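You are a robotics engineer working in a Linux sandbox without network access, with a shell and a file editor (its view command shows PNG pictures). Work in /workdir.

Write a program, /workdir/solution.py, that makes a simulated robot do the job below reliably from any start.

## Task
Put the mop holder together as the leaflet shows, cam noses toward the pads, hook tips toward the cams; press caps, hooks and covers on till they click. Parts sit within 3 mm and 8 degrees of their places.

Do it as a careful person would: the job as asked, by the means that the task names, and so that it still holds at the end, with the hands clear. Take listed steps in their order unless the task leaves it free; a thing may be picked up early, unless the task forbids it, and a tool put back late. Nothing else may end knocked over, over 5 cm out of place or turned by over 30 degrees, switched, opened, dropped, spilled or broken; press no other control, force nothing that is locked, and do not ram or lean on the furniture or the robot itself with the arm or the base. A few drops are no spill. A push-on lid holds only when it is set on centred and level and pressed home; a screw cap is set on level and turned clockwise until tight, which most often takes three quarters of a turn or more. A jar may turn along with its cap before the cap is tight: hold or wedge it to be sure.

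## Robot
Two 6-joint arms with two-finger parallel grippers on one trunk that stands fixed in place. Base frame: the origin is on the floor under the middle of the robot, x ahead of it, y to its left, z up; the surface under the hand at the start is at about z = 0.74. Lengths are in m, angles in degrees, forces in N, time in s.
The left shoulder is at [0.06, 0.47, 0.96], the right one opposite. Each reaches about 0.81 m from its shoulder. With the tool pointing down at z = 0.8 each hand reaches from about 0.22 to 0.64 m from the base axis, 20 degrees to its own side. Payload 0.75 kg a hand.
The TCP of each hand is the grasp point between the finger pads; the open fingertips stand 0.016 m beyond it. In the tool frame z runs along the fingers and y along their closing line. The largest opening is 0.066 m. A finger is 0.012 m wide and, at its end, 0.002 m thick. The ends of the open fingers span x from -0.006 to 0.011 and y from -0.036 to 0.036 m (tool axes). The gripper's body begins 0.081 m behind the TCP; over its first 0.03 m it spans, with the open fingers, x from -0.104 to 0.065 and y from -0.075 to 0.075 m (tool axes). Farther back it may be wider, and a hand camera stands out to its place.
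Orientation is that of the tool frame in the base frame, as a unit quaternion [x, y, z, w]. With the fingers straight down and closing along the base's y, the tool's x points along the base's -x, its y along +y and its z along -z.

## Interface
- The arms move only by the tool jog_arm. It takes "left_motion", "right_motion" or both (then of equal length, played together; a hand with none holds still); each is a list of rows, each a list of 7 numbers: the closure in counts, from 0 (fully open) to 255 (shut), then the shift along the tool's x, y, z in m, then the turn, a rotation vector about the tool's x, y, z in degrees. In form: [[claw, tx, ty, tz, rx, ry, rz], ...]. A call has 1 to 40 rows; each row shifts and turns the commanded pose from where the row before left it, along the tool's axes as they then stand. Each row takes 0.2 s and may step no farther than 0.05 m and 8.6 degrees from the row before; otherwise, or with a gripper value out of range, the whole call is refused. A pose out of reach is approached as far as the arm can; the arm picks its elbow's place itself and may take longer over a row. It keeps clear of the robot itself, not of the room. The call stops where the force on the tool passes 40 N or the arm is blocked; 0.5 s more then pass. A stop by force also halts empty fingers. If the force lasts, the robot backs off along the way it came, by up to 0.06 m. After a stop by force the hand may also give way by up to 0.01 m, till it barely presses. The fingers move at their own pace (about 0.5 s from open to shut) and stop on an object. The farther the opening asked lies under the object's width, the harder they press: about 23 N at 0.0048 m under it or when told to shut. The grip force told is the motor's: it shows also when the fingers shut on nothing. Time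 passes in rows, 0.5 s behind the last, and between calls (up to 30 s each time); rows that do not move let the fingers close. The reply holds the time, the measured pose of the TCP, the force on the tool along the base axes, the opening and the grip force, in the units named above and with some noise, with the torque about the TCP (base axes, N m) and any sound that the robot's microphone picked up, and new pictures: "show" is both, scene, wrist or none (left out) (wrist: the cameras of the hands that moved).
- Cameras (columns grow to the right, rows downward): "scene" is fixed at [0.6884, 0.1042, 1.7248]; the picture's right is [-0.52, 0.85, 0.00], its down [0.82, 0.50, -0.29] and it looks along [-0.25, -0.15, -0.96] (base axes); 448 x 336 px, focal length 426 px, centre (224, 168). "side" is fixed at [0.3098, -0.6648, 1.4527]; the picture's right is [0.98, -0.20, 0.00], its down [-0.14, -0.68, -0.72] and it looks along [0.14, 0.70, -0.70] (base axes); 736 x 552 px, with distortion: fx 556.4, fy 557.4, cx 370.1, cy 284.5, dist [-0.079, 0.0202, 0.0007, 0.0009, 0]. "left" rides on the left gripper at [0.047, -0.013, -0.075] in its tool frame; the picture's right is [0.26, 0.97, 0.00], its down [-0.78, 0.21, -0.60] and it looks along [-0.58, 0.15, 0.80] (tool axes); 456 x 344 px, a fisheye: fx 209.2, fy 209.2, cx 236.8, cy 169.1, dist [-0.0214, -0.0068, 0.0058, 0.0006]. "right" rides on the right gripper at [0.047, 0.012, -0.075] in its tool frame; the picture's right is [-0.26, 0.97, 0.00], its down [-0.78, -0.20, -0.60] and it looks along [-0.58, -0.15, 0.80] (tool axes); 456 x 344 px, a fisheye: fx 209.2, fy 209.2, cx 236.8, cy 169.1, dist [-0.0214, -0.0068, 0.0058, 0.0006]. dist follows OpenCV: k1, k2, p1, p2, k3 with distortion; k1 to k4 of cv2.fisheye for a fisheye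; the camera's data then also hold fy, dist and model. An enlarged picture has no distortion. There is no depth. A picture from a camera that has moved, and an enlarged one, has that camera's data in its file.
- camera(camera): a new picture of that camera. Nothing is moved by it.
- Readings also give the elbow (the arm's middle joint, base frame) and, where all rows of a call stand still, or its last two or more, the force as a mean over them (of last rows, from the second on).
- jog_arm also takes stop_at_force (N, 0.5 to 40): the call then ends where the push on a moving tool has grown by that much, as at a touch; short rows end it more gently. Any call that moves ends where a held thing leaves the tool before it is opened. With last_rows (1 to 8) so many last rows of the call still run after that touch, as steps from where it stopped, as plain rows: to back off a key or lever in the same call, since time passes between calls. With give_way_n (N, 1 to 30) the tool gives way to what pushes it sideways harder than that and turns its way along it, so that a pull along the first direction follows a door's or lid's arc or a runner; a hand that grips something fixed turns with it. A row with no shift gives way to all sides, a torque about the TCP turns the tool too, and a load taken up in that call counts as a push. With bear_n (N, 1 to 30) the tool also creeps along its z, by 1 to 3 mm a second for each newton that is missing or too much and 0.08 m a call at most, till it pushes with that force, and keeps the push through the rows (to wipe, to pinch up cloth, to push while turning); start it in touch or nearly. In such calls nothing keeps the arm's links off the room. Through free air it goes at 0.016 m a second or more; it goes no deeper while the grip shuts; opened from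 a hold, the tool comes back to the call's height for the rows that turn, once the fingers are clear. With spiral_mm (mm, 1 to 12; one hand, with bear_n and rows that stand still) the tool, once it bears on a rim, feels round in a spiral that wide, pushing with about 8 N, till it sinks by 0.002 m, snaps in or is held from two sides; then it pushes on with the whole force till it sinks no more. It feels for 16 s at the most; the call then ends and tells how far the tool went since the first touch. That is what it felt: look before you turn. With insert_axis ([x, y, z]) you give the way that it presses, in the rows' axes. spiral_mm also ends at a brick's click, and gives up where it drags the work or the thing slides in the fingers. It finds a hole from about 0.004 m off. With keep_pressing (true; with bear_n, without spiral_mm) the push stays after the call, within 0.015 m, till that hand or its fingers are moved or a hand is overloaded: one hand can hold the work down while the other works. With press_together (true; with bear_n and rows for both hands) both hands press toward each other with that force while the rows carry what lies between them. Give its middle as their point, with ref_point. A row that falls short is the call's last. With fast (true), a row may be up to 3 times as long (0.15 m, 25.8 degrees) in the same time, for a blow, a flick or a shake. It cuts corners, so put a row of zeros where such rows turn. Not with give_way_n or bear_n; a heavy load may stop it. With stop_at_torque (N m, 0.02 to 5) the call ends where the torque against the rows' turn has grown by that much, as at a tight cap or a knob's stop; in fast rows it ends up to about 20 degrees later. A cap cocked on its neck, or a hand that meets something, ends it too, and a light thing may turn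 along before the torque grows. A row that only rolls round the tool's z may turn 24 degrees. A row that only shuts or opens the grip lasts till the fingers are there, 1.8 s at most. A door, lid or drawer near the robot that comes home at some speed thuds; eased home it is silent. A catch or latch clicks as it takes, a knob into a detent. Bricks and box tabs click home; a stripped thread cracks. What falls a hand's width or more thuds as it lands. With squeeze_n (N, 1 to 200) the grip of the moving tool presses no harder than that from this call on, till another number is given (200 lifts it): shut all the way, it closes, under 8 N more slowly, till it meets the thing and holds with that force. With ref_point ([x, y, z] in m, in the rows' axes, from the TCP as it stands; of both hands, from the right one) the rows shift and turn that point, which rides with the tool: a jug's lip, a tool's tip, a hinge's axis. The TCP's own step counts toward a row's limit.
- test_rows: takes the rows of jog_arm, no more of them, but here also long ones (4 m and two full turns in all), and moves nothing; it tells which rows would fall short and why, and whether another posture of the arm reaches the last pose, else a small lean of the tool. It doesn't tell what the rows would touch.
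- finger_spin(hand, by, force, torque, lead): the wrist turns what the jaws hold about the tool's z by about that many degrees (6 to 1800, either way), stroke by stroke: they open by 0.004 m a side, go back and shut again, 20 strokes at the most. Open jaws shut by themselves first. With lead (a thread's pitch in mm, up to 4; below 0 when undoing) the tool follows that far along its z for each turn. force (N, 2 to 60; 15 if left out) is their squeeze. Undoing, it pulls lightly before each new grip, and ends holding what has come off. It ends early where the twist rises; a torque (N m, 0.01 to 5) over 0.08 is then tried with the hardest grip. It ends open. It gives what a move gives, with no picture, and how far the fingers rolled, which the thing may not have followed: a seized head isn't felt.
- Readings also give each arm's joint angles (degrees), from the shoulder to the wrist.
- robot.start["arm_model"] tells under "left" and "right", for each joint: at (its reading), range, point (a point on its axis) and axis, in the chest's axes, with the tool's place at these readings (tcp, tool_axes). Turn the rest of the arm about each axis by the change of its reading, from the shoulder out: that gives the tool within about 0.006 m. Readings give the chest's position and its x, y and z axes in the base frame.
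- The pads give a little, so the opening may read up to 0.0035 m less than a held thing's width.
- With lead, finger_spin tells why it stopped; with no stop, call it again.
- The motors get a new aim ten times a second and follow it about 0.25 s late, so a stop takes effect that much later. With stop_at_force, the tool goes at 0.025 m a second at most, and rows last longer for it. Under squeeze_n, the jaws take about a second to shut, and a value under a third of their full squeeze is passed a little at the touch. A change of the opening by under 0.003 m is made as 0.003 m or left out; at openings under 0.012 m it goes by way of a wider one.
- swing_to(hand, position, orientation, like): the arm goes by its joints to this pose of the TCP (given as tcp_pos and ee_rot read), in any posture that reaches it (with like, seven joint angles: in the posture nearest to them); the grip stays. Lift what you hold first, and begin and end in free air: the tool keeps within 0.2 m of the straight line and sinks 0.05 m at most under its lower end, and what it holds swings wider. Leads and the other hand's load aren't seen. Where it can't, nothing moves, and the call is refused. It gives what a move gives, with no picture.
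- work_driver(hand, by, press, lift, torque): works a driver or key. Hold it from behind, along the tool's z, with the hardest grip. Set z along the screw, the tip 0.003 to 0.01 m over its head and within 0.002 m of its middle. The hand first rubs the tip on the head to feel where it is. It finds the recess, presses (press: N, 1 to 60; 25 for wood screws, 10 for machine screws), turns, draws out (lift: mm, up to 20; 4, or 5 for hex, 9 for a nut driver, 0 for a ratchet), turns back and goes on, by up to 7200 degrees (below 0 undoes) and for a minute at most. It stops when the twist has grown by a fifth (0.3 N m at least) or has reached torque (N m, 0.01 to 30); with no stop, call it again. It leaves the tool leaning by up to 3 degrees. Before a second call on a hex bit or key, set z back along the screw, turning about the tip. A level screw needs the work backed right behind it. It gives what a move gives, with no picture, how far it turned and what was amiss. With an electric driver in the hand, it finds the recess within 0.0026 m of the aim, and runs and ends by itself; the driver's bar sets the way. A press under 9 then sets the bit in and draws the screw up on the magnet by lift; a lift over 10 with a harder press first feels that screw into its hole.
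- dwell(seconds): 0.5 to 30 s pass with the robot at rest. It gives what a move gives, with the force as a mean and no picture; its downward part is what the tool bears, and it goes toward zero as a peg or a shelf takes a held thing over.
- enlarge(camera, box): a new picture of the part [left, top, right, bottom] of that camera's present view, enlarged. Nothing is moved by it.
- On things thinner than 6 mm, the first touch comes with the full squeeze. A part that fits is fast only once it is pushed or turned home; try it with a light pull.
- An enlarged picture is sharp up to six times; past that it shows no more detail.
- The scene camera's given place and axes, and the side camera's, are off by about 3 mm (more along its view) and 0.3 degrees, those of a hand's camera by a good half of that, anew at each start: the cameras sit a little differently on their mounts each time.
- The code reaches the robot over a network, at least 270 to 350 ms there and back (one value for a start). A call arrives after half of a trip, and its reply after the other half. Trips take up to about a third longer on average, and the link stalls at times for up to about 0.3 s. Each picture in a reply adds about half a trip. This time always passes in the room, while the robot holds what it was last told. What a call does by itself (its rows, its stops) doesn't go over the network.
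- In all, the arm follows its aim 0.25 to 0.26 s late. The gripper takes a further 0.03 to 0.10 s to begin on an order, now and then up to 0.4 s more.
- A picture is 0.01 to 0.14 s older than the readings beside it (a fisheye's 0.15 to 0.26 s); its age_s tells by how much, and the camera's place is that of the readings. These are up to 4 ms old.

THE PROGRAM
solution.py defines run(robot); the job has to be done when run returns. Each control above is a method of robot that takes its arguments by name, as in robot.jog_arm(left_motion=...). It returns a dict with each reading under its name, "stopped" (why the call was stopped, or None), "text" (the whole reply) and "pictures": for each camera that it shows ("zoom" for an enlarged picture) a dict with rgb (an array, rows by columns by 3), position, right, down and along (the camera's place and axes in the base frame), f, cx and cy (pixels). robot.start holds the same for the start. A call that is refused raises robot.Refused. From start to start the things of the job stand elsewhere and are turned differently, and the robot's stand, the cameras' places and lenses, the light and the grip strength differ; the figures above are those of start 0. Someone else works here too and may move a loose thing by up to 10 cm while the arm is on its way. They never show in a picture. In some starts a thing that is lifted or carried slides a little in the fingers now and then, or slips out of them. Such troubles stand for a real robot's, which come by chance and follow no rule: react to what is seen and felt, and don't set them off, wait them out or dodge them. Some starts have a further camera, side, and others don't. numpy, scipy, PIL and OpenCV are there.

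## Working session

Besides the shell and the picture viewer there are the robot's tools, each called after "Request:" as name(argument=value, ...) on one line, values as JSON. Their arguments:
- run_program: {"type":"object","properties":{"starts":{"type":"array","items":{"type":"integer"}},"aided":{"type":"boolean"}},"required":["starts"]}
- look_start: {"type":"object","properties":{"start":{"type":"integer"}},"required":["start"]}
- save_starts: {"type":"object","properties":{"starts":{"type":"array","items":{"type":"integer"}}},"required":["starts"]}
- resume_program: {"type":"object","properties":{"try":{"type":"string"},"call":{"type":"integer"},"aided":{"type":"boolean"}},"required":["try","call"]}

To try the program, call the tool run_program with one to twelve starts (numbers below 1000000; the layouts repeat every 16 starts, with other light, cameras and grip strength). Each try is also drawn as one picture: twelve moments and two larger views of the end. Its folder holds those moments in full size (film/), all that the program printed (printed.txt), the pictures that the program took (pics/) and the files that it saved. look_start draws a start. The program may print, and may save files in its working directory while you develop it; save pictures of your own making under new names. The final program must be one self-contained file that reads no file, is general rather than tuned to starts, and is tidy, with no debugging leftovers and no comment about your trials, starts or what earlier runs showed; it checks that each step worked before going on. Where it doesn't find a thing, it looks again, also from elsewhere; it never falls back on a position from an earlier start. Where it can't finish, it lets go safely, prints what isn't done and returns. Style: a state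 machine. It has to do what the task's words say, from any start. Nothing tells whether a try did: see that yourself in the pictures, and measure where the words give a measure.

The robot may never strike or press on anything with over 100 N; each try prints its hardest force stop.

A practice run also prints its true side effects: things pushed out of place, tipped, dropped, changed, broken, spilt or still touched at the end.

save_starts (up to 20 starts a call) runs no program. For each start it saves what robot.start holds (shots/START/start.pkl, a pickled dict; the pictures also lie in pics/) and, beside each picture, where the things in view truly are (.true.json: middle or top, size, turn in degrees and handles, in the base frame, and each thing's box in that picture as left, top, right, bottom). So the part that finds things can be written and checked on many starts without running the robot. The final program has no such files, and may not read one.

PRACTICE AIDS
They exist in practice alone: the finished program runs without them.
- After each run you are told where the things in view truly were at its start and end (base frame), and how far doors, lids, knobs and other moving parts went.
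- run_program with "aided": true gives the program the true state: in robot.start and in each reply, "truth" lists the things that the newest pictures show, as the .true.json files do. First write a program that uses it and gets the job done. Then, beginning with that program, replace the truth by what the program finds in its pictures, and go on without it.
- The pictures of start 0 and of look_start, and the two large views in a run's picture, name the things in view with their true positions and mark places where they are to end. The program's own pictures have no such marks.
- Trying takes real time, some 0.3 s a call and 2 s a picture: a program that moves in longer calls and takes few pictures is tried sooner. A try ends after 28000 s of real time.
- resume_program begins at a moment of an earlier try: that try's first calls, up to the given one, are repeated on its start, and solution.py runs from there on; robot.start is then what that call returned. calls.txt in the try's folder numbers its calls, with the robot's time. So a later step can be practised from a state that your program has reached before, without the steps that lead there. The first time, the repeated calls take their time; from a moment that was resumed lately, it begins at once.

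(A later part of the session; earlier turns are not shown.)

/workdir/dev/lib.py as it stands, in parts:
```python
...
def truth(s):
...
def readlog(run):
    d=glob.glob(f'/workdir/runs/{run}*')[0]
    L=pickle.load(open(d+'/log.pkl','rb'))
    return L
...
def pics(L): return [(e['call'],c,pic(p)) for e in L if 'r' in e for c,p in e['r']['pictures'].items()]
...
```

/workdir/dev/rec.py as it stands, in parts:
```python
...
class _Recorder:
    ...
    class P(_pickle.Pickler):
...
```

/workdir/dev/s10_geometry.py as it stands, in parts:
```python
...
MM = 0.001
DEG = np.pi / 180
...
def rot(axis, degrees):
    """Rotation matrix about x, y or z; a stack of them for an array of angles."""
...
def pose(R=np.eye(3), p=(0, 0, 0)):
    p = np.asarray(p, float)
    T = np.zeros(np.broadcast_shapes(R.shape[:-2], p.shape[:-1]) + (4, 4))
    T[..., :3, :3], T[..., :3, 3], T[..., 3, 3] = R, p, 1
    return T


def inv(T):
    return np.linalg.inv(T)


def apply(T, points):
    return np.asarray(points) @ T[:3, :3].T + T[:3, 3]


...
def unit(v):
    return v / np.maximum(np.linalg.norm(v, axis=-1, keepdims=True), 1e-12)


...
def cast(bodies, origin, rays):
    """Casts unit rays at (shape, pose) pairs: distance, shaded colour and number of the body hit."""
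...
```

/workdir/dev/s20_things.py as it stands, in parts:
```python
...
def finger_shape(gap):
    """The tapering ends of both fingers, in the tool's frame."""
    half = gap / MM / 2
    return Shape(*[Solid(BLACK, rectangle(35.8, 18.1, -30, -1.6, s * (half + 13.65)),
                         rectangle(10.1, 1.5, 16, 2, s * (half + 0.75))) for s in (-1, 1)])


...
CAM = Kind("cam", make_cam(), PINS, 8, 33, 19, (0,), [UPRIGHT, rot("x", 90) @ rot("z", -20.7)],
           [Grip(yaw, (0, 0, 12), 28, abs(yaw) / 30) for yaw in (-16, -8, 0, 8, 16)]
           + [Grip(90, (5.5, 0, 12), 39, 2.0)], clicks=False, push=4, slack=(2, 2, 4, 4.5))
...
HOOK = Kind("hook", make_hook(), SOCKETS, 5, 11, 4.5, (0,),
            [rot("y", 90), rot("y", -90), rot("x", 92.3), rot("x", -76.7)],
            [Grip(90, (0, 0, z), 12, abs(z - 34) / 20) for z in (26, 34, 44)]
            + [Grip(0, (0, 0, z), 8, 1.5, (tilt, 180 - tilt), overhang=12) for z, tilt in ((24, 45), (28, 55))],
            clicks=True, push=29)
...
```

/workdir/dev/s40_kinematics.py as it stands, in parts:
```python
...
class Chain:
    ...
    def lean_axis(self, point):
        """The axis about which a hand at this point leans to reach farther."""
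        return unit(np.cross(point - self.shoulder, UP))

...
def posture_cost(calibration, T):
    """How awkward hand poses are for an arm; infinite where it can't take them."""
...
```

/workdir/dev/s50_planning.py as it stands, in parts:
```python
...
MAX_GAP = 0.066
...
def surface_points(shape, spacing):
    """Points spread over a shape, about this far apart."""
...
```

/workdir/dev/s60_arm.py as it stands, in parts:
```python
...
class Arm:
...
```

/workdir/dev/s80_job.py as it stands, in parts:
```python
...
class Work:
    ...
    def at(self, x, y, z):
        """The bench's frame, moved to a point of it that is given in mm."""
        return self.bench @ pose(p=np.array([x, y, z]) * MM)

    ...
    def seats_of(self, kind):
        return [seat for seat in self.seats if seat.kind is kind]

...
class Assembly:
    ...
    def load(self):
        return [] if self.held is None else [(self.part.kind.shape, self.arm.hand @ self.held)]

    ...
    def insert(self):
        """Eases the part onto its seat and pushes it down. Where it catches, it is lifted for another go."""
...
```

```bash
cd /workdir && cat dev/show.py; ls runs/037_start326/pics | tail -12; ls /tmp/*.py
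```

```text
from lib import *
def scenes(run):
    L=readlog(run);P={c:p for c,_,p in pics(L)};out={}
    for e in L:
        if e['tag']=='look':
            v=View(P[e['call']],e['white']);v.T=e['hand']@e['mount'];e['view']=v;e['seen']=[];out[e['call']]=e
            e['hb']=[(finger_shape(e['gap']),e['hand']),(palm_shape(e['gap']),e['hand'])]
            K={k.name:k for k in KINDS};e['sb']=[(K[n].shape,T) for n,T in e['seated']];e['K']=K.get(e['kind'])
        if e['tag']=='seen' and e['call'] in out: out[e['call']]['seen'].append(({k.name:k for k in KINDS}[e['kind']],e['T'],e['what']))
    return out
if __name__=='__main__':
    S=scenes(sys.argv[1]);ims=[];half=int(os.environ.get('H',110));size=int(os.environ.get('S',280))
    for c in map(int,sys.argv[2:]):
        e=S[c];v=e['view']
        if os.environ.get('G'): v.rgb=255*(v.rgb/255)**0.6
        if e['seen']: k,T,_=e['seen'][0];ims.append(crop(v,[(k.shape,T) for k,T,_ in e['seen']],apply(T,k.shape.centre),half,size,e['hb']+[(RAIL,e['rail']),(BENCH,e['rail'])]))
        else: ims.append(cv2.resize(np.clip(v.rgb,0,255).astype(np.uint8),(size,size),interpolation=cv2.INTER_AREA))
        cv2.putText(ims[-1],str(c),(3,14),0,.5,(255,255,0))
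    n=min(4,len(ims));ims+=[0*ims[0]]*(-len(ims)%n)
    cv2.imwrite('/tmp/a.png',np.vstack([np.hstack(ims[i:i+n]) for i in range(0,len(ims),n)])[...,::-1])
941_zoom.json
941_zoom.png
948_zoom.json
948_zoom.png
954_zoom.json
954_zoom.png
980_zoom.json
980_zoom.png
986_zoom.json
986_zoom.png
993_zoom.json
993_zoom.png
/tmp/a.py
/tmp/e1.py
/tmp/e2.py
/tmp/e3.py
/tmp/e4.py
/tmp/l.py
/tmp/mont.py
/tmp/mont2.py
/tmp/p.py
/tmp/q.py
/tmp/s70_floor.py
```

```bash
cd /workdir && cat /tmp/mont2.py; python3 /tmp/mont2.py 037_start326 1113 1122
```

```text
import sys, glob, os, numpy as np, cv2
run=sys.argv[1]; lo,hi=int(sys.argv[2]),int(sys.argv[3])
tiles=[]
for f in sorted(glob.glob(f'runs/{run}/pics/*_zoom.png'), key=lambda f:int(os.path.basename(f).split('_')[0])):
    n=int(os.path.basename(f).split('_')[0])
    if not lo<=n<=hi: continue
    t=cv2.resize(cv2.imread(f),(380,380)); cv2.putText(t,str(n),(2,14),0,0.5,(0,255,255),1); tiles.append(t)
while len(tiles)%4: tiles.append(np.zeros((380,380,3),np.uint8))
cv2.imwrite('/tmp/a.png',np.vstack([np.hstack(tiles[i:i+4]) for i in range(0,len(tiles),4)]))Traceback (most recent call last):
  File "/tmp/mont2.py", line 9, in <module>
    cv2.imwrite('/tmp/a.png',np.vstack([np.hstack(tiles[i:i+4]) for i in range(0,len(tiles),4)]))
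                             ~~~~~~~~~^^^^^^^^^^^^^^^^^^^^^^^^^^^^^^^^^^^^^^^^^^^^^^^^^^^^^^^^^^
    return _nx.concatenate(arrs, 0, dtype=dtype, casting=casting)
           ~~~~~~~~~~~~~~~^^^^^^^^^^^^^^^^^^^^^^^^^^^^^^^^^^^^^^^
ValueError: need at least one array to concatenate
```

View /tmp/a.png

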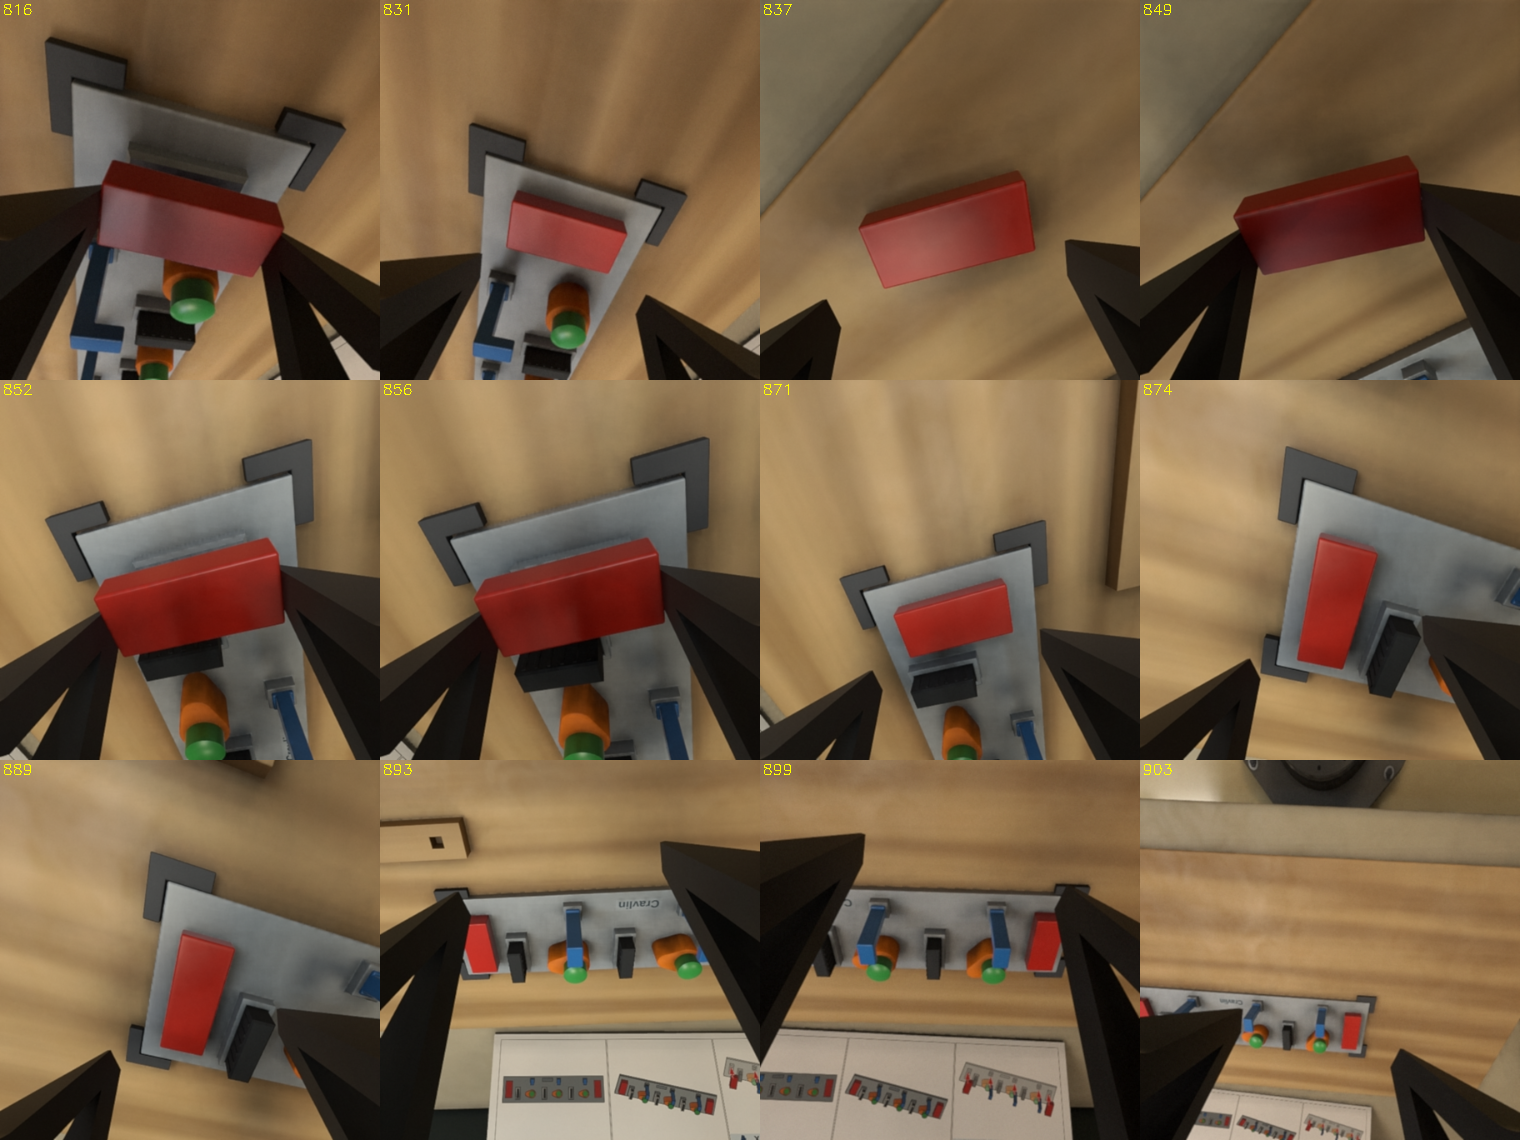

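```bash
cd /workdir && ls runs/037_start326/pics | grep png | sed 's/_.*//' | sort -n | tail -30 | tr '\n' ' '; tail -3 runs/037_start326/calls.txt; cat dev/lib.py | head -60
```

```text
873 876 897 903 910 932 938 941 948 954 980 986 993 1021 1027 1033 1056 1062 1065 1086 1092 1095 1099 1105 1111 1140 1146 1153 1182 1188 1122 1756.6 s jog_arm
1123 1762.5 s jog_arm
1124 1763.5 s jog_arm
import glob,json,pickle,time,os,sys
trace=lambda *a,**k:None
for f in sorted(glob.glob('/workdir/dev/s[0-9]*_*.py')): exec(compile(open(f).read(),f,'exec'))
from util import load,save,montage
np.set_printoptions(precision=2,suppress=True,linewidth=200)
U=np.array([1000]*3+[1/DEG]*3)
NAMES={'grip cam':CAM,'grip pad':PAD,'cam cap':CAP,'tool hook':HOOK,'screw cover':COVER}
def truth(s):
    T={}
    for c in ['scene','side','left','right']:
        for x in json.load(open(f'/workdir/shots/{s}/pics/000_{c}.true.json'))['things']:
            if x['name'] in NAMES: T[(x['name'],tuple(x['centre']))]=x
    h=max([k[1] for k in T if k[0]=='tool hook'],key=lambda c:c[1])
    rail=pose(rot('z',-90),(h[0]+0.095,h[1]+0.18,0.749));out=[]
    for x in T.values():
        k=NAMES[x['name']];R=rot('z',x['yaw'])
        if x['tilt']>60: R=R@rot('y',90)
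        out.append((k,pose(R,x['centre']-R@k.shape.centre),x))
    return rail,out
def overlay(view,bodies,others=(),k=2):
    im=cv2.resize(np.clip(view.rgb,0,255).astype(np.uint8),None,fx=k,fy=k,interpolation=cv2.INTER_CUBIC)
    for i,(s,T) in enumerate(bodies):
        e=visible_edges(view,s,T,list(others)+[b for j,b in enumerate(bodies) if j!=i],5)
        for p in e.pixels: cv2.circle(im,tuple(((p*k+(k-1)/2)*16).round().astype(int)),10,(255,0,255) if s is RAIL else (0,255,255),-1,cv2.LINE_AA,4)
    return im
def readlog(run):
    d=glob.glob(f'/workdir/runs/{run}*')[0]
    L=pickle.load(open(d+'/log.pkl','rb'))
    return L
def pic(p):
    p=dict(p);p['rgb']=cv2.imdecode(p['rgb'],1);return p
def pics(L): return [(e['call'],c,pic(p)) for e in L if 'r' in e for c,p in e['r']['pictures'].items()]
def mkview(rgb,T,focal,middle):
    v=View(dict(rgb=rgb,right=T[:3,0],down=T[:3,1],along=T[:3,2],position=T[:3,3],f=focal[0],cx=middle[0]+.5,cy=middle[1]+.5));return v
def crop(view,bodies,point,half=45,size=270,others=()):
    k=max(1,int(round(size/2/half)));im=overlay(view,bodies,others,k);u=view.project(np.asarray(point))*k
    return cv2.resize(cv2.getRectSubPix(im,(2*half*k,2*half*k),(float(u[0]),float(u[1]))),(size,size),interpolation=cv2.INTER_AREA)
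```

```bash
cd /workdir && cat > /tmp/m3.py <<'E'
import sys; sys.path.insert(0,'/workdir/dev')
from lib import *
L=readlog(sys.argv[1]);P={c:p for c,_,p in pics(L)}
t=[]
for c in map(int,sys.argv[2:]):
    im=cv2.resize(P[c]['rgb'],(480,480))[...,::-1].copy();cv2.putText(im,str(c),(2,14),0,.5,(0,255,255));t.append(im)
cv2.imwrite('/tmp/a.png',np.hstack(t))
E
python3 /tmp/m3.py 037_start326 1115 1121 957
```

```text
(no output)
```

View /tmp/a.png

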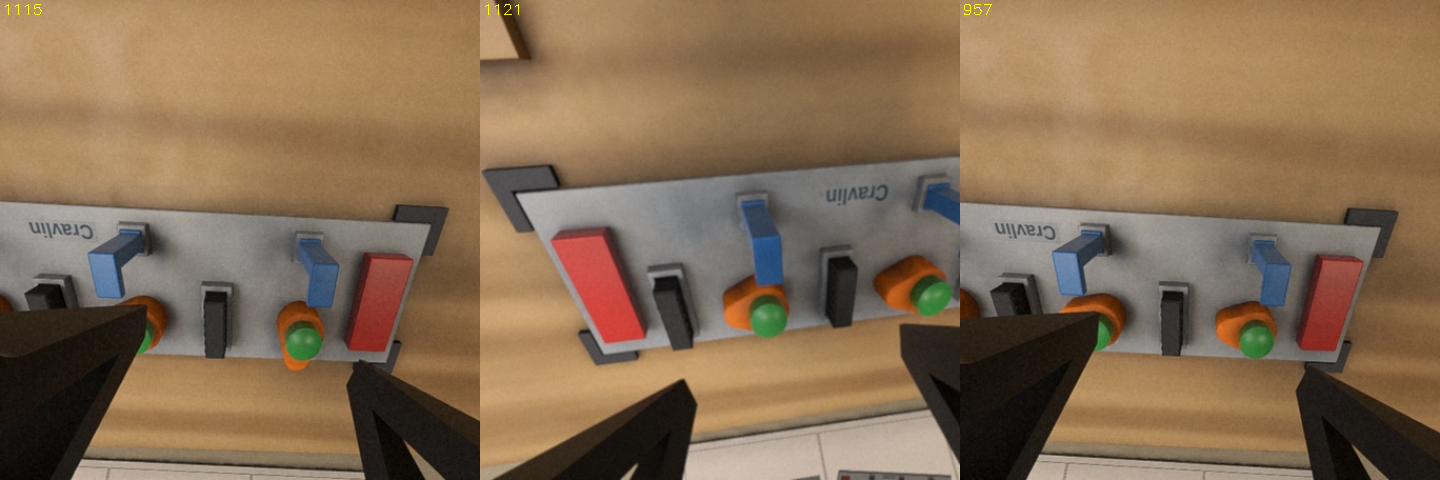

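```bash
cd /workdir && cat dev/s60_arm.py | sed -n 1,226p; cat dev/n1.py; cat dev/n3.py
```

```text
# ---------------------------------------------------------------------------
# Moving an arm. Its joints are springs with friction: each trails its aim by a
# dead band, which is taken up beforehand, and the readings close the loop.
# ---------------------------------------------------------------------------

STIFFNESS = np.array([43, 265, 227, 78, 150, 10.4]) * DEG  # N m for each degree of trailing
RESTING_PLAY = np.array([0, 0.6, 0, 0, 0, 0])               # where the aim equals the reading
ROW_SHIFT, ROW_TURN, MOST_ROWS = 30 * MM, 8.0 * DEG, 40


def descent(height, steps):
    """Stages (height, lean) of a fine descent. The hand rights itself as it sinks, so no joint sticks."""
    return np.outer(np.arange(steps, -1, -1), (height / steps, 0.62))


class Interrupted(Exception):
    """A move was stopped: the arm met something, or the part left the fingers."""


class Arm:
    def __init__(self, robot, side):
        self.robot, self.side = robot, side
        start = robot.start
        self.chain = Chain(side, np.add(start["chest position"], start["arm_model"][side]["point"][1]).round(3))
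        self.calibration = Calibration(self.chain)
        self._read(start)
        self.aim = self.joints.copy()
        self.play = np.zeros(6)   # how far each aim leads within its dead band, from -1 to 1
        self.claw = 0
        self.clicks = 0           # heard as catches took
        self.pops = 0             # and as they came undone
        self.failures = []        # hand poses at which a grasp or an insertion went wrong
        self.lens = View(start["pictures"][side])
        self.mount = inv(self.chain.tool(self.joints)) @ self.lens.T
        self.white = np.ones(3)

    def _read(self, reply):
        def reading(name):
            return np.array(reply[f"{self.side}_{name}"], float)

        self.gap, self.force = float(reading("finger_gap")), reading("contact_force")
        joints = np.delete(reading("joint angles"), 2)
        tcp = self.chain.tool(joints)[:3, 3]
        J = (self.chain.tool(joints + np.eye(6) * 1e-3)[:, :3, 3] - tcp).T / 1e-3
        self.joints = joints + J.T @ np.linalg.solve(J @ J.T + np.eye(3) * 1e-5, reading("tcp_pos") - tcp)

    @property
    def hand(self):
        return self.calibration.hand(self.joints)

    def bodies(self):
        return [(finger_shape(self.gap), self.hand), (palm_shape(self.gap), self.hand)]

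    def jacobian(self, point):
        """Shift of a point that rides with the hand, and the hand's turn, for a degree of each joint."""
        moved = self.calibration.hand(self.joints + np.eye(6) * 1e-3) @ inv(self.hand)
        return to_twist(pose(p=-point) @ moved @ pose(p=point)).T / 1e-3

    def dead_band(self):
        wrist = self.chain.frames(self.joints)[1]
        reach = np.linalg.norm(wrist[:2, 3] - self.chain.shoulder[:2])
        return np.array([0.17, 1.6 * reach, 0.48, 0.11, 0.19, 0.17])

    def send(self, aims, shift=ROW_SHIFT):
        """Leads the motors' aim through these joint angles."""
        path, before = [self.aim], self.joints
        for aim in aims:
            for count in range(2, 200):
                leg = np.linspace(path[-1], aim, count)
                if np.all(sizes(steps_through(self.chain.tool(leg))) < (shift, ROW_TURN)):
                    break
            path.extend(leg[1:])
        steps = steps_through(self.chain.tool(np.array(path))) / np.repeat([1, DEG], 3)
        rows = [[self.claw, *step] for step in steps.tolist()]
        self.aim = path[-1]
        for first in range(0, len(rows), MOST_ROWS):
            reply = self.robot.jog_arm(**{f"{self.side}_motion": rows[first:first + MOST_ROWS]})
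            self._read(reply)
            heard = str(reply.get("heard"))
            self.clicks += heard.count("snap") + heard.count("click")
            self.pops += heard.count("pop")
            if reply["stopped"]:
                self.aim, self.play = self.joints.copy(), RESTING_PLAY
                raise Interrupted(reply["stopped"])
        band, changes, moved = self.dead_band(), np.diff(path, axis=0), self.joints - before
        for change in changes:
            self.play = np.clip(self.play + change / band, -1, 1)
        one_way = np.abs(changes.sum(0)) >= 0.99 * np.abs(changes).sum(0)
        self.play = np.where(one_way & (np.abs(moved) > 0.14), np.sign(moved), self.play)

    def lead(self, offsets):
        """Aims that take the joints through these offsets from where they are."""
        aims, play, last = [], self.play, np.zeros(6)
        for offset in offsets:
            moving = np.abs(offset - last) > 0.05
            play, last = np.where(moving, np.sign(offset - last), play), np.where(moving, offset, last)
            aims.append(self.aim + last + 0.85 * self.dead_band() * (play - self.play))
        return aims

    def joints_for(self, hands, like):
        joints = like + (self.calibration.joints(hands) - like + 180) % 360 - 180
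        return np.clip(joints, JOINT_LOW - 2, JOINT_HIGH + 2)

    def follow(self, path, shift=ROW_SHIFT):
        """Goes through these joint angles in free air."""
        self.aim = self.joints + self.play * self.dead_band()
        self.send(self.lead(path - self.joints), shift)

    def line_to(self, target, shift=15 * MM, pivot=(0, 0, 0)):
        """Goes straight to a hand pose nearby, turning about a point of the hand."""
        offset = pose(p=pivot)
        hands = poses_between(self.hand @ offset, target @ offset, shift) @ inv(offset)
        self.follow(self.joints_for(hands, self.joints))

    def rise(self, height):
        """Goes straight up, and makes good any drift on the way."""
        start = self.hand
        for share in (0.25, 1):
            self.line_to(shifted(start, share * height * UP), 8 * MM)

    def stage_poses(self, target, point, stages):
        """Hand poses above a target, leaning about a point of the hand, for (height, lean) stages."""
        at = apply(target, point)
        leans = Rotation.from_rotvec(stages[:, 1:] * DEG * self.chain.lean_axis(at)).as_matrix()
        return pose(leans, at + stages[:, :1] * UP - leans @ at) @ target

    def poise(self, target, point, stages):
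        """Goes to the first stage of a descent, with a run-up that takes up the joints' play."""
        run_up, first = self.stage_poses(target, point, stages[0] + np.array([(8 * MM, 2.0), (0, 0)]))
        self.line_to(run_up)
        for _ in range(3):
            self.line_to(first)
            if np.linalg.norm(apply(self.hand, point) - apply(first, point)) < 4 * MM:
                break

    def ease(self, target, point, stages):
        """Goes down through the stages, unless it is held up. All joints but the waist steer the point."""
        hands = self.stage_poses(target, point, stages)
        weights = np.repeat([1 / MM, 0.1 / DEG], 3)
        for wanted, step in zip(hands, np.diff(self.joints_for(hands, self.joints), axis=0)):
            at = apply(self.hand, point)
            if at[2] > apply(wanted, point)[2] + 7 * MM:
                break
            error = np.r_[np.clip(apply(wanted, point) - at, -5 * MM, 5 * MM), 0, 0, 0]
            trace('ease', error=error)
            J = weights[:, None] * self.jacobian(at)[:, 1:]
            self.send([self.aim + step + 0.65 * np.r_[0, np.linalg.pinv(J) @ (weights * error)]])

    def travel(self, target, terrain, load, clearance=22 * MM):
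        """Goes to a hand pose over all that stands between. load holds points of what the hand carries."""
        start = self.hand
        shares = np.linspace(0, 1, 25)[:, None]
        between = self.joints + shares * (self.joints_for(target, np.zeros(6)) - self.joints)
        hands = self.calibration.hand(between)
        hands[:, :3, 3] = start[:3, 3] + shares * (target[:3, 3] - start[:3, 3])
        points = np.vstack([*hand_points(self.side, int(self.gap / MM)), *load])
        room = terrain.headroom(hands, points, terrain.WIDENINGS[-1])
        needed = hands[:, 2, 3] + np.maximum(clearance - room, 0)
        hands[:, 2, 3] = np.minimum(np.maximum.accumulate(needed), np.maximum.accumulate(needed[::-1])[::-1])
        for _ in range(3):
            padded = np.pad(hands[:, 2, 3], 1, "edge")
            hands[:, 2, 3] = np.maximum(padded[1:-1], (padded[:-2] + padded[2:]) / 2)
        if hands[0, 2, 3] > start[2, 3] + 3 * MM:
            self.line_to(hands[0])
        steps = steps_through(hands) / np.repeat([ROW_SHIFT, ROW_TURN], 3)
        stride = int(np.clip(0.9 / np.linalg.norm(steps, axis=1).mean(), 1, 4))
        self.follow(self.joints_for(hands, between)[stride::stride])
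        self.line_to(target)
        self.calibration.loosen(tool=spread(0.6, 0.2))

    def push_down(self, point, way, most_force):
        """Sinks a point of the hand by so much, then presses it ever harder till something clicks.

        It leaves off where the hand is held up early or slides on too far. Returns the way that is left.
        """
        joints, aim, play, hand, clicks = self.joints, self.aim, self.play, self.hand, self.clicks
        yielding = self.jacobian(apply(hand, point))[:3].T @ -UP / DEG / STIFFNESS

        def bear(target, force):
            offset = self.joints_for(target, joints) - joints + force * yielding
            leaning = np.clip(play + offset / 0.1, -1, 1)
            self.send([aim + offset + 0.85 * self.dead_band() * (leaning - play)], 6 * MM)
            self.play = leaning

        def sunk():
            return (apply(hand, point) - apply(self.hand, point))[2]

        stages = [(depth, 0) for depth in np.linspace(0, way, 2 + int(abs(way) / (8 * MM)))[1:-1]]
        with contextlib.suppress(Interrupted):
            for depth, force in stages + [(way, force) for force in range(4, most_force + 1, 5)]:
                bear(shifted(hand, -depth * UP), force)
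                trace('push', newtons=force, height=way - sunk(), force=self.force)
                if self.clicks > clicks or not depth - 5 * MM < sunk() < way + 3.5 * MM:
                    break
            bear(self.hand, 0)
        return way - sunk()

    def stroke(self, point, spots):
        """Swings a point of the hand over these spots till it is at the last or is held up; then backs off."""
        ahead = unit(spots[-1] - spots[-2])
        for spot in [*spots[1:], *[spots[-1]] * 4]:
            at = apply(self.hand, point)
            if (spots[-1] - at) @ ahead < 0.4 * MM or np.linalg.norm((spot - at)[:2]) > 5 * MM:
                break
            self.line_to(swung(self.hand, at, spot))
            trace('stroke', at=np.array([(apply(self.hand, point) - spot) @ d for d in (ahead, np.cross(UP, ahead), UP)]) * 1000, force=self.force)
        self.line_to(swung(self.hand, apply(self.hand, point), at - 5 * MM * ahead))
        trace('stroke', at=(apply(self.hand, point) - at) * 1000)

    def set_gap(self, gap):
        self.claw = int(round(255 * np.clip(1 - gap / MAX_GAP, 0, 1)))
        self.send([self.aim])

    def look(self, point=None, half=100):
        """A picture from the hand's camera: all of it, or so many pixels round a point, enlarged."""
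        camera = self.hand @ self.mount
        if point is None:
            picture = self.robot.camera(camera=self.side)["pictures"][self.side]
        else:
            box = self.lens.box(self.lens.pixels(apply(inv(camera), point)), half)
            picture = self.robot.enlarge(camera=self.side, box=box)["pictures"]["zoom"]
        view = View(picture, self.white)
        view.T = camera
        return view
from lib import *
import lib
class Rb: pass
last={}
def tr(tag,**k): last.update(k)
lib.trace=tr
for s in map(int,sys.argv[1:]):
    rb=Rb(); rb.start=pickle.load(open(f'/workdir/shots/{s}/start.pkl','rb'))
    arms=[Arm(rb,'left'),Arm(rb,'right')]
    rail,_=truth(s); w=Work(rail)
    for x in w.seats: x.filled=True
    print(s,rail[:2,3]*1000)
    for seat in w.seats_of(CAM):
        seat.filled=False; ter=w.terrain(); seat.filled=True; out=[]; t0=time.time()
        for turn in (-140,-110,-90,-70,-50,-30,-10,10,30,50,70,90,140):
            for step in (44,20):
                p=plan_nudge(arms,ter,seat.T@pose(rot('z',turn)),np.clip(-turn,-step,step))
                if p: break
            if p is None: out.append(f'{turn}:NONE'); continue
            out.append(f'{turn}{"" if step==44 else "s"} {p[0].side[0]}{angle_between(p[1][:3,2],-UP):.0f} c{last["cost"]:.0f}{"B" if last["push"][1]*last["point"][1]>3 else ""}')
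        print('  ','|'.join(out),f'{(time.time()-t0)/13:.1f}s')
from snap import *
run=sys.argv[1]; a,b=int(sys.argv[2]),int(sys.argv[3])
L=readlog(run)
job=[restore(e['text'])[0] for e in L if e['tag']=='snap' and e['state']=='verify' and e['call']>=a][0]
arm=job.arm; S=job.seat.T
for e in L:
    if e['tag']=='call' and a<=e['call']<=b and e['name']=='jog_arm':
        arm._read(e['r']); H=inv(S)@arm.hand
        tips=[apply(H,np.array([[x,y,16] for x in(-3,7)])*MM)/MM for y in(-33,33)]
        t=min(tips,key=lambda t:np.linalg.norm(t[:,:2]))
        print(e['call'],t.round(1).ravel(),arm.force)
```

```bash
cd /workdir && cat dev/s50_planning.py
```

```text
# ---------------------------------------------------------------------------
# Clearances, and planning who takes a part how
# ---------------------------------------------------------------------------

MAX_GAP = 0.066


def gaps_round(span):
    """Openings of the fingers round a part, from the narrowest that will do to the one preferred."""
    return np.minimum(span + np.array([5, 9, 14]) * MM, MAX_GAP)


@functools.lru_cache(maxsize=200)
def surface_points(shape, spacing):
    """Points spread over a shape, about this far apart."""
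    points = []
    for solid in shape.solids:
        bottom, top = (0 * ring + ring.mean(0) for ring in solid.rings[[0, -1]])
        for low, high in zip([bottom, *solid.rings], [*solid.rings, top]):
            for ring in np.linspace(low, high, 2 + int(np.abs(high - low).max() / spacing)):
                for a, b in zip(ring, np.roll(ring, -1, 0)):
                    count = 1 + int(np.linalg.norm(b - a) / spacing)
                    points.append(np.linspace(a, b, count, endpoint=False))
    return np.vstack(points)


@functools.lru_cache(maxsize=None)
def hand_points(side, gap_mm):
    """Points on the fingers' ends, and on the rest of the hand."""
    gap = gap_mm * MM
    rest = np.vstack([surface_points(palm_shape(gap), 16 * MM), camera_shape(side).points])
    return surface_points(finger_shape(gap), 6 * MM), rest[rest[:, 2] > -0.15]


@functools.lru_cache(maxsize=None)
def shallow_pinches(shape):
    """Grasps from all sides across each axis of a shape, and their widths."""
    points, found = surface_points(shape, 2 * MM) - shape.centre, []
    for axes, tilt, flip in itertools.product((UPRIGHT, rot("z", 90), rot("x", 90)), range(0, 360, 10), (0, 180)):
        R = axes @ rot("y", tilt) @ rot("z", flip)
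        x, y, z = (points @ R).T / MM
        for aside, depth in itertools.product((-8, 0, 8), (5, 9)):
            level = z.min(initial=np.inf, where=np.abs(x - aside) < 3) + depth
            pinched = y[np.hypot(x - aside, z - level) < 3]
            if len(pinched) and np.ptp(pinched) > np.ptp(y) - 1:
                tcp = shape.centre + R @ (np.array([aside, 0, level]) * MM - PINCH)
                found.append((pose(R, tcp), round(np.ptp(y)) * MM))
    return [np.array(column) for column in zip(*found)]


class Terrain:
    """Heights of all that stands on the table, on a millimetre grid in the bench's frame."""

    CORNER, SIZE = np.array([-760, -480]), np.array([1520, 860])
    WIDENINGS = (1, 4, 14)
    SURROUNDINGS = Shape(block(BLACK, 130, 520, -9, 45, -495, 15), block(BLACK, 200, 520, -9, 150, -660, 15),
                         block(BLACK, 300, 520, -9, 65, 610, 15))
    PLATFORM = Shape(block(BLACK, 600, 1400, 800, 835, -110, 0))

    def __init__(self, bench, bodies):
        self.to_bench = inv(bench)
        fixed = [(BENCH, bench), (self.SURROUNDINGS, bench), (self.PLATFORM, np.eye(4))]
        outlines = [apply(self.to_bench @ T, solid.points)
                    for shape, T in fixed + bodies for solid in shape.solids]
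        behind = (np.arange(self.SIZE[1]) + self.CORNER[1]) * MM - BOARD_HIGH[1]
        self.heights = {}
        for widening in self.WIDENINGS:
            grid = np.full(self.SIZE[::-1], -9 * MM, np.float32)
            for points in sorted(outlines, key=lambda p: p[:, 2].max()):
                hull = cv2.convexHull(np.rint(points[:, :2] / MM - self.CORNER).astype(np.int32))
                top = float(points[:, 2].max())
                cv2.fillConvexPoly(grid, hull, top)
                cv2.polylines(grid, [hull], True, top, 2 * widening)
            leaflet = 1.75 * (behind + (widening - 12) * MM) - 9 * MM
            self.heights[widening] = np.maximum(grid, leaflet[:, None].astype(np.float32))

    def headroom(self, T, points, widening):
        """For each pose, the least height of the points over the terrain, its things widened so."""
        local = (self.to_bench @ T).astype(np.float32)
        at = local[..., :3, :3] @ points.T.astype(np.float32) + local[..., :3, 3:]
        x, y = (np.clip(at[..., i, :] / MM - self.CORNER[i] + 0.5, 0, self.SIZE[i] - 1).astype(int)
                for i in (0, 1))
        return (at[..., 2, :] - self.heights[widening][y, x]).min(-1)

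    def hand_room(self, side, T, gap, roomy=False):
        """How far the hand could sink before it comes too close to something."""
        tips, rest = hand_points(side, int(round(gap / MM)))
        near, far = (4, 14) if roomy else (1, 4)
        return np.minimum(self.headroom(T, tips, near) - (2.0 if roomy else 0.8) * MM,
                          self.headroom(T, rest, far) - (12 if roomy else 4) * MM)

    def openings(self, side, T, span):
        """For each hand pose, how many of the ever wider openings round a part have room."""
        return np.cumprod([self.hand_room(side, T, gap) >= 0 for gap in gaps_round(span)], 0).sum(0)

    def widest_gap(self, side, T, span):
        return gaps_round(span)[max(self.openings(side, T, span) - 1, 0)]

    def crowding(self, side, T, spans, letting_go):
        """Cost of hand poses round a part for lack of room; infinite where the hand would touch something."""
        cost = np.zeros(len(T))
        by_openings = np.array([np.inf, 0.4, 0.1, 0] if letting_go else [np.inf, 6, 2, 0])
        for span in np.unique(spans):
            same, gap = spans == span, gaps_round(span)[0 if letting_go else -1]
            cost[same] = by_openings[self.openings(side, T[same], span)]
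            cost[same] += 1.5 * (self.hand_room(side, T[same], gap, roomy=True) < 0)
        return cost

    def free_spots(self, radius, near, count):
        """Middles of bare patches of the board, those nearest to a point first."""
        bare = (np.abs(self.heights[1]) < 0.5 * MM).astype(np.uint8)
        room = cv2.distanceTransform(bare, cv2.DIST_L2, 5)[::10, ::10] * MM
        rows, columns = np.nonzero(room > radius)
        local = (np.column_stack([columns, rows]) * 10 + self.CORNER) * MM
        spots = apply(inv(self.to_bench), np.column_stack([local, np.zeros(len(local))]))
        merit = np.linalg.norm(spots[:, :2] - near[:2], axis=1) - 3 * np.minimum(room[rows, columns], 0.06)
        chosen = []
        for spot in spots[np.argsort(merit)]:
            if len(chosen) < count and all(np.linalg.norm(spot - other) > 0.045 for other in chosen):
                chosen.append(spot)
        return chosen


@dataclass
class Plan:
    """The next move of a part: this arm takes it with this grasp, to its seat or to a stopover."""
    arm: object
    grasp: np.ndarray
    width: float
    span: float
    goal: np.ndarray
    final: bool
    cost: float


class Planner:
    """Finds the cheapest chain of moves that brings a part to a seat.

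    Where no one grasp of one arm will do, the part is set down on the board in between,
    which hands it to the other arm or turns it over.
    """

    MOVE_COST, SEAT_WEIGHT, MOST_MOVES, MOST_ROLL = 5.0, 2.0, 4, 0.45

    def __init__(self, arms, terrain, kind, seat):
        self.arms, self.terrain, self.kind = arms, terrain, kind
        self.seats = seat @ pose(rot("z", kind.turns))
        between = np.mean([arm.chain.shoulder for arm in arms], 0) + (0.32, 0, 0)
        spots = terrain.free_spots(kind.shape.radius + 12 * MM, between, 4)
        self.stopovers = np.array([kind.lying(rot("z", yaw) @ rest, spot, spot[2]) for spot in spots
                                   for rest in kind.rests for yaw in range(0, 360, 20)]).reshape(-1, 4, 4)

    def hand_cost(self, arm, hands):
        """The postures' cost, and more for fingers that close aslant or hand poses like those that have failed."""
        cost = posture_cost(arm.calibration, hands) + 6 * np.abs(hands[:, 2, 1])
        for failed in arm.failures:
            near = np.linalg.norm(hands[:, :3, 3] - failed[:3, 3], axis=1) < 15 * MM
            cost += 2.0 * (near & (np.sum(hands[:, :3, :3] * failed[:3, :3], (1, 2)) > 2.85))
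        return cost

    def grasp_costs(self, hands, most_roll):
        """The cost for each arm of each hand pose round a part, whatever stands near it."""
        fit = (hands[:, 2, 2] < -0.45) & (np.abs(hands[:, 2, 1]) < most_roll)
        cost = np.full((len(self.arms), len(hands)), np.inf)
        for arm, row in zip(self.arms, cost):
            row[fit] = self.hand_cost(arm, hands[fit])
        return cost

    def add_crowding(self, cost, hands, spans, letting_go=False):
        for arm, row in zip(self.arms, cost):
            fit = np.isfinite(row)
            row[fit] += self.terrain.crowding(arm.side, hands[fit], spans[fit], letting_go)
        return cost

    def pickup_cost(self, start):
        hands = start @ self.kind.grasps
        return self.add_crowding(self.grasp_costs(hands, self.MOST_ROLL), hands, self.kind.spans).min()

    def from_table(self, start, fewest_moves=1):
        """The first move for a part that lies at start."""
        kind = self.kind
        places = np.vstack([start[None], self.seats, self.stopovers])
        is_seat = np.r_[False, [True] * len(self.seats), [False] * len(self.stopovers)].astype(bool)
        cost = np.array([self.grasp_costs(place @ kind.grasps, 0.12 if number else self.MOST_ROLL)
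                         for number, place in enumerate(places)])
        weight = np.where(is_seat, self.SEAT_WEIGHT, 1.0)[:, None, None]
        unchecked = set(range(len(places)))
        while True:
            total, route, (a, g) = self._cheapest(cost * weight, is_seat, fewest_moves)
            if not np.isfinite(total):
                return None
            if not unchecked & set(route):
                return Plan(self.arms[a], kind.grasps[g], kind.widths[g], kind.spans[g], places[route[1]],
                            is_seat[route[1]], total)
            for number in unchecked & set(route):
                unchecked.remove(number)
                self.add_crowding(cost[number], places[number] @ kind.grasps, kind.spans, is_seat[number])

    def _cheapest(self, cost, is_seat, fewest_moves):
        """Total cost, places passed and first (arm, grasp) of the best chain from place 0 to a seat."""
        flat = cost.reshape(len(cost), -1)
        own = np.tile(self.kind.costs, len(self.arms)) + self.MOVE_COST
        holding, origin = flat[0] + own, np.zeros(flat.shape[1], int)
        best, history = (np.inf, [0], (0, 0)), []
        for _ in range(self.MOST_MOVES):
            if holding.min() >= best[0]:
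                break
            arriving = flat + holding
            history.append((origin, arriving.argmin(1)))
            arrived = arriving.min(1)
            end = np.where(is_seat, arrived, np.inf).argmin()
            if is_seat[end] and arrived[end] < best[0] and len(history) >= fewest_moves:
                route = [end]
                for came_from, held_by in reversed(history):
                    hold = held_by[route[0]]
                    route.insert(0, came_from[hold])
                best = arrived[end], route, np.unravel_index(hold, cost.shape[1:])
            leaving = flat + np.where(is_seat, np.inf, arrived)[:, None]
            holding, origin = leaving.min(0) + own, leaving.argmin(0)
        return best

    def from_hand(self, plan, to_seat):
        """Where a part that is held by a plan's grasp can go: to its seat if it may, else to a stopover."""
        places = np.vstack([self.seats, self.stopovers])
        is_seat = np.arange(len(places)) < len(self.seats)
        hands = shifted(places @ plan.grasp, MM * UP)
        cost = self.hand_cost(plan.arm, hands) + np.where(is_seat, 0 if to_seat else np.inf, 20 - 5 * places[:, 2, 2])
        fit = np.isfinite(cost)
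        cost[fit] += self.terrain.crowding(plan.arm.side, hands[fit], np.full(fit.sum(), plan.span), True)
        best = cost.argmin()
        return replace(plan, goal=places[best], final=is_seat[best]) if np.isfinite(cost[best]) else None

    def makeshift(self, start):
        """A move to a stopover by any pinch at all, for a part that can't be taken properly where it lies."""
        grasps, widths = shallow_pinches(self.kind.shape)
        cost = self.add_crowding(self.grasp_costs(start @ grasps, self.MOST_ROLL), start @ grasps, widths)
        cost += np.linalg.norm((grasps @ pose(p=PINCH))[:, :3, 3] - self.kind.shape.centre, axis=1) / (4 * MM)
        cheapest = zip(*np.unravel_index(np.argsort(cost, None)[:min(np.isfinite(cost).sum(), 12)], cost.shape))
        holds = (Plan(self.arms[a], grasps[g], widths[g], widths[g], start, False, cost[a, g]) for a, g in cheapest)
        return next(filter(None, (self.from_hand(hold, to_seat=False) for hold in holds)), None)


def plan_press(arms, terrain, point):
    """The arm and hand pose with which to press the shut fingers down on a point, or None."""
    options = []
    for arm in arms:
        leans = Rotation.from_rotvec(np.arange(0, 36, 3)[:, None] * DEG * arm.chain.lean_axis(point)).as_matrix()
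        R = (leans[:, None] @ rot("z", range(0, 360, 10)) @ rot("y", 180)).reshape(-1, 3, 3)
        hands = pose(R, point - R @ TIPS)
        cost = posture_cost(arm.calibration, hands) + 6 * np.abs(R[:, 2, 0]) + 2 * np.abs(R[:, 2, 1])
        raised = shifted(hands, 5 * MM * UP)
        cost += np.where(terrain.hand_room(arm.side, raised, 0) < 0, np.inf,
                         1.5 * (terrain.hand_room(arm.side, raised, 0, roomy=True) < 0))
        options.append((cost.min(), arm, hands[cost.argmin()]))
    cost, arm, hand = min(options, key=lambda option: option[0])
    return (arm, hand) if np.isfinite(cost) else None


def touching(finger, R, edge, depth):
    """Hand poses, turned by R, at which a finger reaches down beside a top edge. The edge's x points outward."""
    ends = np.linspace(*finger.rings, 47)[20:].reshape(-1, 3) @ R.transpose(0, 2, 1)
    level = ends[..., 2].min(1, keepdims=True) + depth
    gaps = np.where(ends[..., 2] < level, ends @ edge[:3, 0], np.inf)
    weights = np.exp((gaps.min(1, keepdims=True) - gaps) / (0.2 * MM))[..., None]
    ends[..., 2] = level
    return pose(R, edge[:3, 3] - (weights * ends).sum(1) / weights.sum(1))


def swung(hands, point, spot):
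    """Hand poses, turned about the wrist so that a point that rides with them comes over a spot."""
    wrists = hands[..., :3, 3] - WRIST_TO_TCP * hands[..., :3, 2]
    before, after = point - wrists, spot - wrists
    after[..., 2] = -np.sqrt(np.sum(before ** 2, -1) - np.sum(after[..., :2] ** 2, -1))
    turns = Rotation.from_rotvec(np.cross(unit(before), unit(after))).as_matrix()
    return pose(turns, wrists) @ shifted(hands, -wrists)


def plan_nudge(arms, terrain, cam, turn):
    """How one of the open fingers can push a cam's nose round by a turn, or None.

    Returns the arm, its first hand pose, the finger's leading point and the spots which that passes.
    """
    side = -np.sign(turn)
    cams = cam @ pose(rot("z", turn + side * np.arange(0, abs(turn) + 16, 4)[::-1]))
    flanks = cams @ pose(rot("z", side * CAM_FLANK), np.array([19.3, side * 7.5, 23.7]) * MM)
    spots, outward, options = flanks[:, :3, 3], flanks[:, :3, 0], []
    bearing, lean, spin = np.mgrid[0:360:15, 2:50:6, 0:360:15].reshape(3, -1)
    R = rot("z", bearing) @ rot("y", 180 - lean) @ rot("z", spin)
    for arm, finger, depth in itertools.product(arms, finger_shape(MAX_GAP).solids, np.array([6, 10, 15]) * MM):
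        first, last = (touching(finger, R, flank, depth) for flank in flanks[[0, -1]])
        starts_clear = ((first - last)[:, :3, 3] - (spots[0] - spots[-1])) @ outward[0] < 1.5 * MM
        strokes = np.array([swung(last[starts_clear], spots[-1], spot) for spot in spots])
        backhanded = np.sign(finger.centre[1]) * strokes[-1, :, :3, 1] @ -outward[-1]
        cost = posture_cost(arm.calibration, strokes).max(0) + 8 * np.maximum(backhanded, 0)
        tips = strokes @ np.r_[finger.rings[-1].mean(0), 1]
        cost[tips[..., 2].max(0) > spots[0, 2] - 3 * MM] = np.inf
        for (roomy, more), hands in itertools.product(((False, np.inf), (True, 8 / len(spots))), strokes):
            fit = np.isfinite(cost)
            cost[fit] += np.where(terrain.hand_room(arm.side, hands[fit], MAX_GAP, roomy) < 2 * MM, more, 0)
        stroke = strokes[:, cost.argmin()]
        options.append((cost.min(), arm, stroke[0], apply(inv(stroke[-1]), spots[-1]), spots))
    cost, *nudge = min(options, key=lambda option: option[0])
    trace('plan nudge', turn=float(turn), cost=float(cost), arm=nudge[0].side, point=nudge[2] * 1000, push=-flanks[-1][:3, 0] @ nudge[1][:3, :3], up=nudge[1][2, :3])
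    return nudge if np.isfinite(cost) else None
```

```bash
cd /workdir/dev && cat > n5.py <<'E'
from lib import *
class Rb: pass
def lookout(arm,w,x,y,h,short=0):
    point=w.at(x,y,h)[:3,3]
    leans=Rotation.from_rotvec(np.arange(0,50,5)[:,None]*DEG*arm.chain.lean_axis(point))
    R=leans.as_matrix()@rot("z",12*arm.chain.signs[0])@rot("y",180)
    hands=pose(R,point-short*MM*R[...,2]); c=posture_cost(arm.calibration,hands)
    return hands[c.argmin()],c.min(),5*c.argmin()
def hidden(eye,shape,T,bodies):
    pts=apply(T,surface_points(shape,3*MM)); rays=unit(pts-eye)
    return 1-(cast([(shape,T),*bodies],eye,rays)[2]<=0).mean()
S={}
for s in range(16):
    rb=Rb(); rb.start=pickle.load(open(f'/workdir/shots/{s}/start.pkl','rb'))
    rail,_=truth(s); key=tuple((rail[:2,3]*100).round())
    if key in S: continue
    S[key]=(s,[Arm(rb,'left'),Arm(rb,'right')],Work(rail))
for cand in eval(sys.argv[1]):
    print(cand)
    for key,(s,arms,w) in sorted(S.items()):
        out=[]
        for arm in arms:
            way=np.sign(apply(inv(w.bench),arm.chain.shoulder)[0])
            H,c,lean=lookout(arm,w,way*cand[0],*cand[1:])
            mine=[x for x in w.seats if way*apply(inv(w.rail),x.T[:3,3])[0]>0]
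            fh=0;fo=0
            for e in ((0,0),(3,3),(3,-3),(-3,3),(-3,-3)):
                h=H@pose(rot('x',e[0])@rot('y',e[1])); eye=(h@arm.mount)[:3,3]; B=[(finger_shape(MAX_GAP),h)]
                fh=max([fh]+[hidden(eye,CAM.shape,x.T@pose(rot('z',t)),B) for x in mine if x.kind is CAM for t in(0,40,-40)])
                fo=max([fo]+[hidden(eye,x.kind.shape,x.T,B) for x in mine if x.kind is not CAM])
            eye=(H@arm.mount)[:3,3]; hooks=[(HOOK.shape,x.T) for x in w.seats_of(HOOK)]
            hk=max(hidden(eye,CAM.shape,x.T@pose(rot('z',t)),hooks) for x in mine if x.kind is CAM for t in(0,33,-33))
            d=apply(inv(w.bench),eye)/MM
            out.append(f'{arm.side[0]} lean{lean:2d} c{c:4.1f} ang{np.degrees(np.arctan2(16-d[1],d[2]-20)):3.0f} z{d[2]:4.0f} fing{fh:.2f} oth{fo:.2f} hook{hk:.2f}')
        print('  ',f'{s:2d}',[int(k) for k in key],' | '.join(out))
E
OMP_NUM_THREADS=1 python3 n5.py "[(85,-20,150),(85,25,20,130),(85,15,100,50)]"
```

```text
(85, -20, 150)
   12 [46, -10] l lean20 c 0.4 ang 27 z 212 fing0.00 oth0.00 hook0.10 | r lean 0 c 0.0 ang 23 z 225 fing0.00 oth0.17 hook0.04
    9 [46, 4] l lean 0 c 0.0 ang 22 z 226 fing0.70 oth0.90 hook0.05 | r lean 5 c 0.1 ang 24 z 222 fing0.00 oth0.00 hook0.06
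    0 [52, -5] l lean20 c 0.3 ang 28 z 211 fing0.00 oth0.00 hook0.11 | r lean 0 c 0.0 ang 22 z 225 fing0.00 oth0.17 hook0.04
   15 [52, -1] l lean10 c 0.1 ang 25 z 219 fing0.15 oth0.15 hook0.08 | r lean 5 c 0.1 ang 24 z 222 fing0.00 oth0.00 hook0.06
    6 [52, 4] l lean 0 c 0.0 ang 22 z 226 fing0.70 oth0.87 hook0.05 | r lean15 c 0.2 ang 27 z 214 fing0.00 oth0.00 hook0.10
    3 [52, 9] l lean 0 c 0.0 ang 22 z 226 fing0.70 oth0.91 hook0.05 | r lean25 c 0.6 ang 29 z 205 fing0.00 oth0.00 hook0.13
    2 [56, -5] l lean25 c 0.7 ang 30 z 205 fing0.00 oth0.00 hook0.14 | r lean10 c 0.1 ang 26 z 217 fing0.00 oth0.00 hook0.09
(85, 25, 20, 130)
   12 [46, -10] l lean15 c 0.3 ang 21 z 212 fing0.00 oth0.00 hook0.02 | r lean 0 c 0.0 ang 11 z 225 fing0.00 oth0.00 hook0.00
    9 [46, 4] l lean 0 c 0.0 ang 11 z 226 fing0.00 oth0.00 hook0.00 | r lean10 c 0.1 ang 18 z 216 fing0.00 oth0.00 hook0.00
    0 [52, -5] l lean15 c 0.3 ang 22 z 211 fing0.00 oth0.00 hook0.03 | r lean 5 c 0.0 ang 15 z 221 fing0.00 oth0.00 hook0.00
   15 [52, -1] l lean10 c 0.1 ang 19 z 217 fing0.00 oth0.00 hook0.00 | r lean10 c 0.1 ang 19 z 216 fing0.00 oth0.00 hook0.00
    6 [52, 4] l lean 5 c 0.1 ang 15 z 222 fing0.00 oth0.00 hook0.00 | r lean15 c 0.2 ang 22 z 210 fing0.00 oth0.00 hook0.00
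    3 [52, 9] l lean 5 c 0.0 ang 15 z 222 fing0.00 oth0.00 hook0.00 | r lean20 c 0.4 ang 26 z 202 fing0.00 oth0.00 hook0.01
    2 [56, -5] l lean25 c 0.5 ang 31 z 192 fing0.00 oth0.00 hook0.22 | r lean15 c 0.2 ang 24 z 208 fing0.00 oth0.00 hook0.03
(85, 15, 100, 50)
   12 [46, -10] l lean20 c 0.4 ang 22 z 209 fing0.00 oth0.00 hook0.03 | r lean 0 c 0.0 ang 14 z 225 fing0.00 oth0.00 hook0.00
    9 [46, 4] l lean 0 c 0.0 ang 14 z 226 fing0.01 oth0.00 hook0.00 | r lean10 c 0.1 ang 18 z 218 fing0.00 oth0.00 hook0.00
    0 [52, -5] l lean20 c 0.3 ang 23 z 207 fing0.00 oth0.00 hook0.04 | r lean 5 c 0.0 ang 16 z 221 fing0.00 oth0.00 hook0.00
   15 [52, -1] l lean15 c 0.2 ang 21 z 213 fing0.00 oth0.00 hook0.01 | r lean10 c 0.1 ang 19 z 217 fing0.00 oth0.00 hook0.00
    6 [52, 4] l lean 5 c 0.0 ang 16 z 222 fing0.00 oth0.00 hook0.00 | r lean20 c 0.3 ang 23 z 206 fing0.00 oth0.00 hook0.02
    3 [52, 9] l lean 0 c 0.0 ang 14 z 226 fing0.01 oth0.00 hook0.00 | r lean25 c 0.6 ang 25 z 200 fing0.00 oth0.00 hook0.03
    2 [56, -5] l lean30 c 0.7 ang 29 z 192 fing0.00 oth0.00 hook0.17 | r lean15 c 0.2 ang 22 z 211 fing0.00 oth0.00 hook0.01
```

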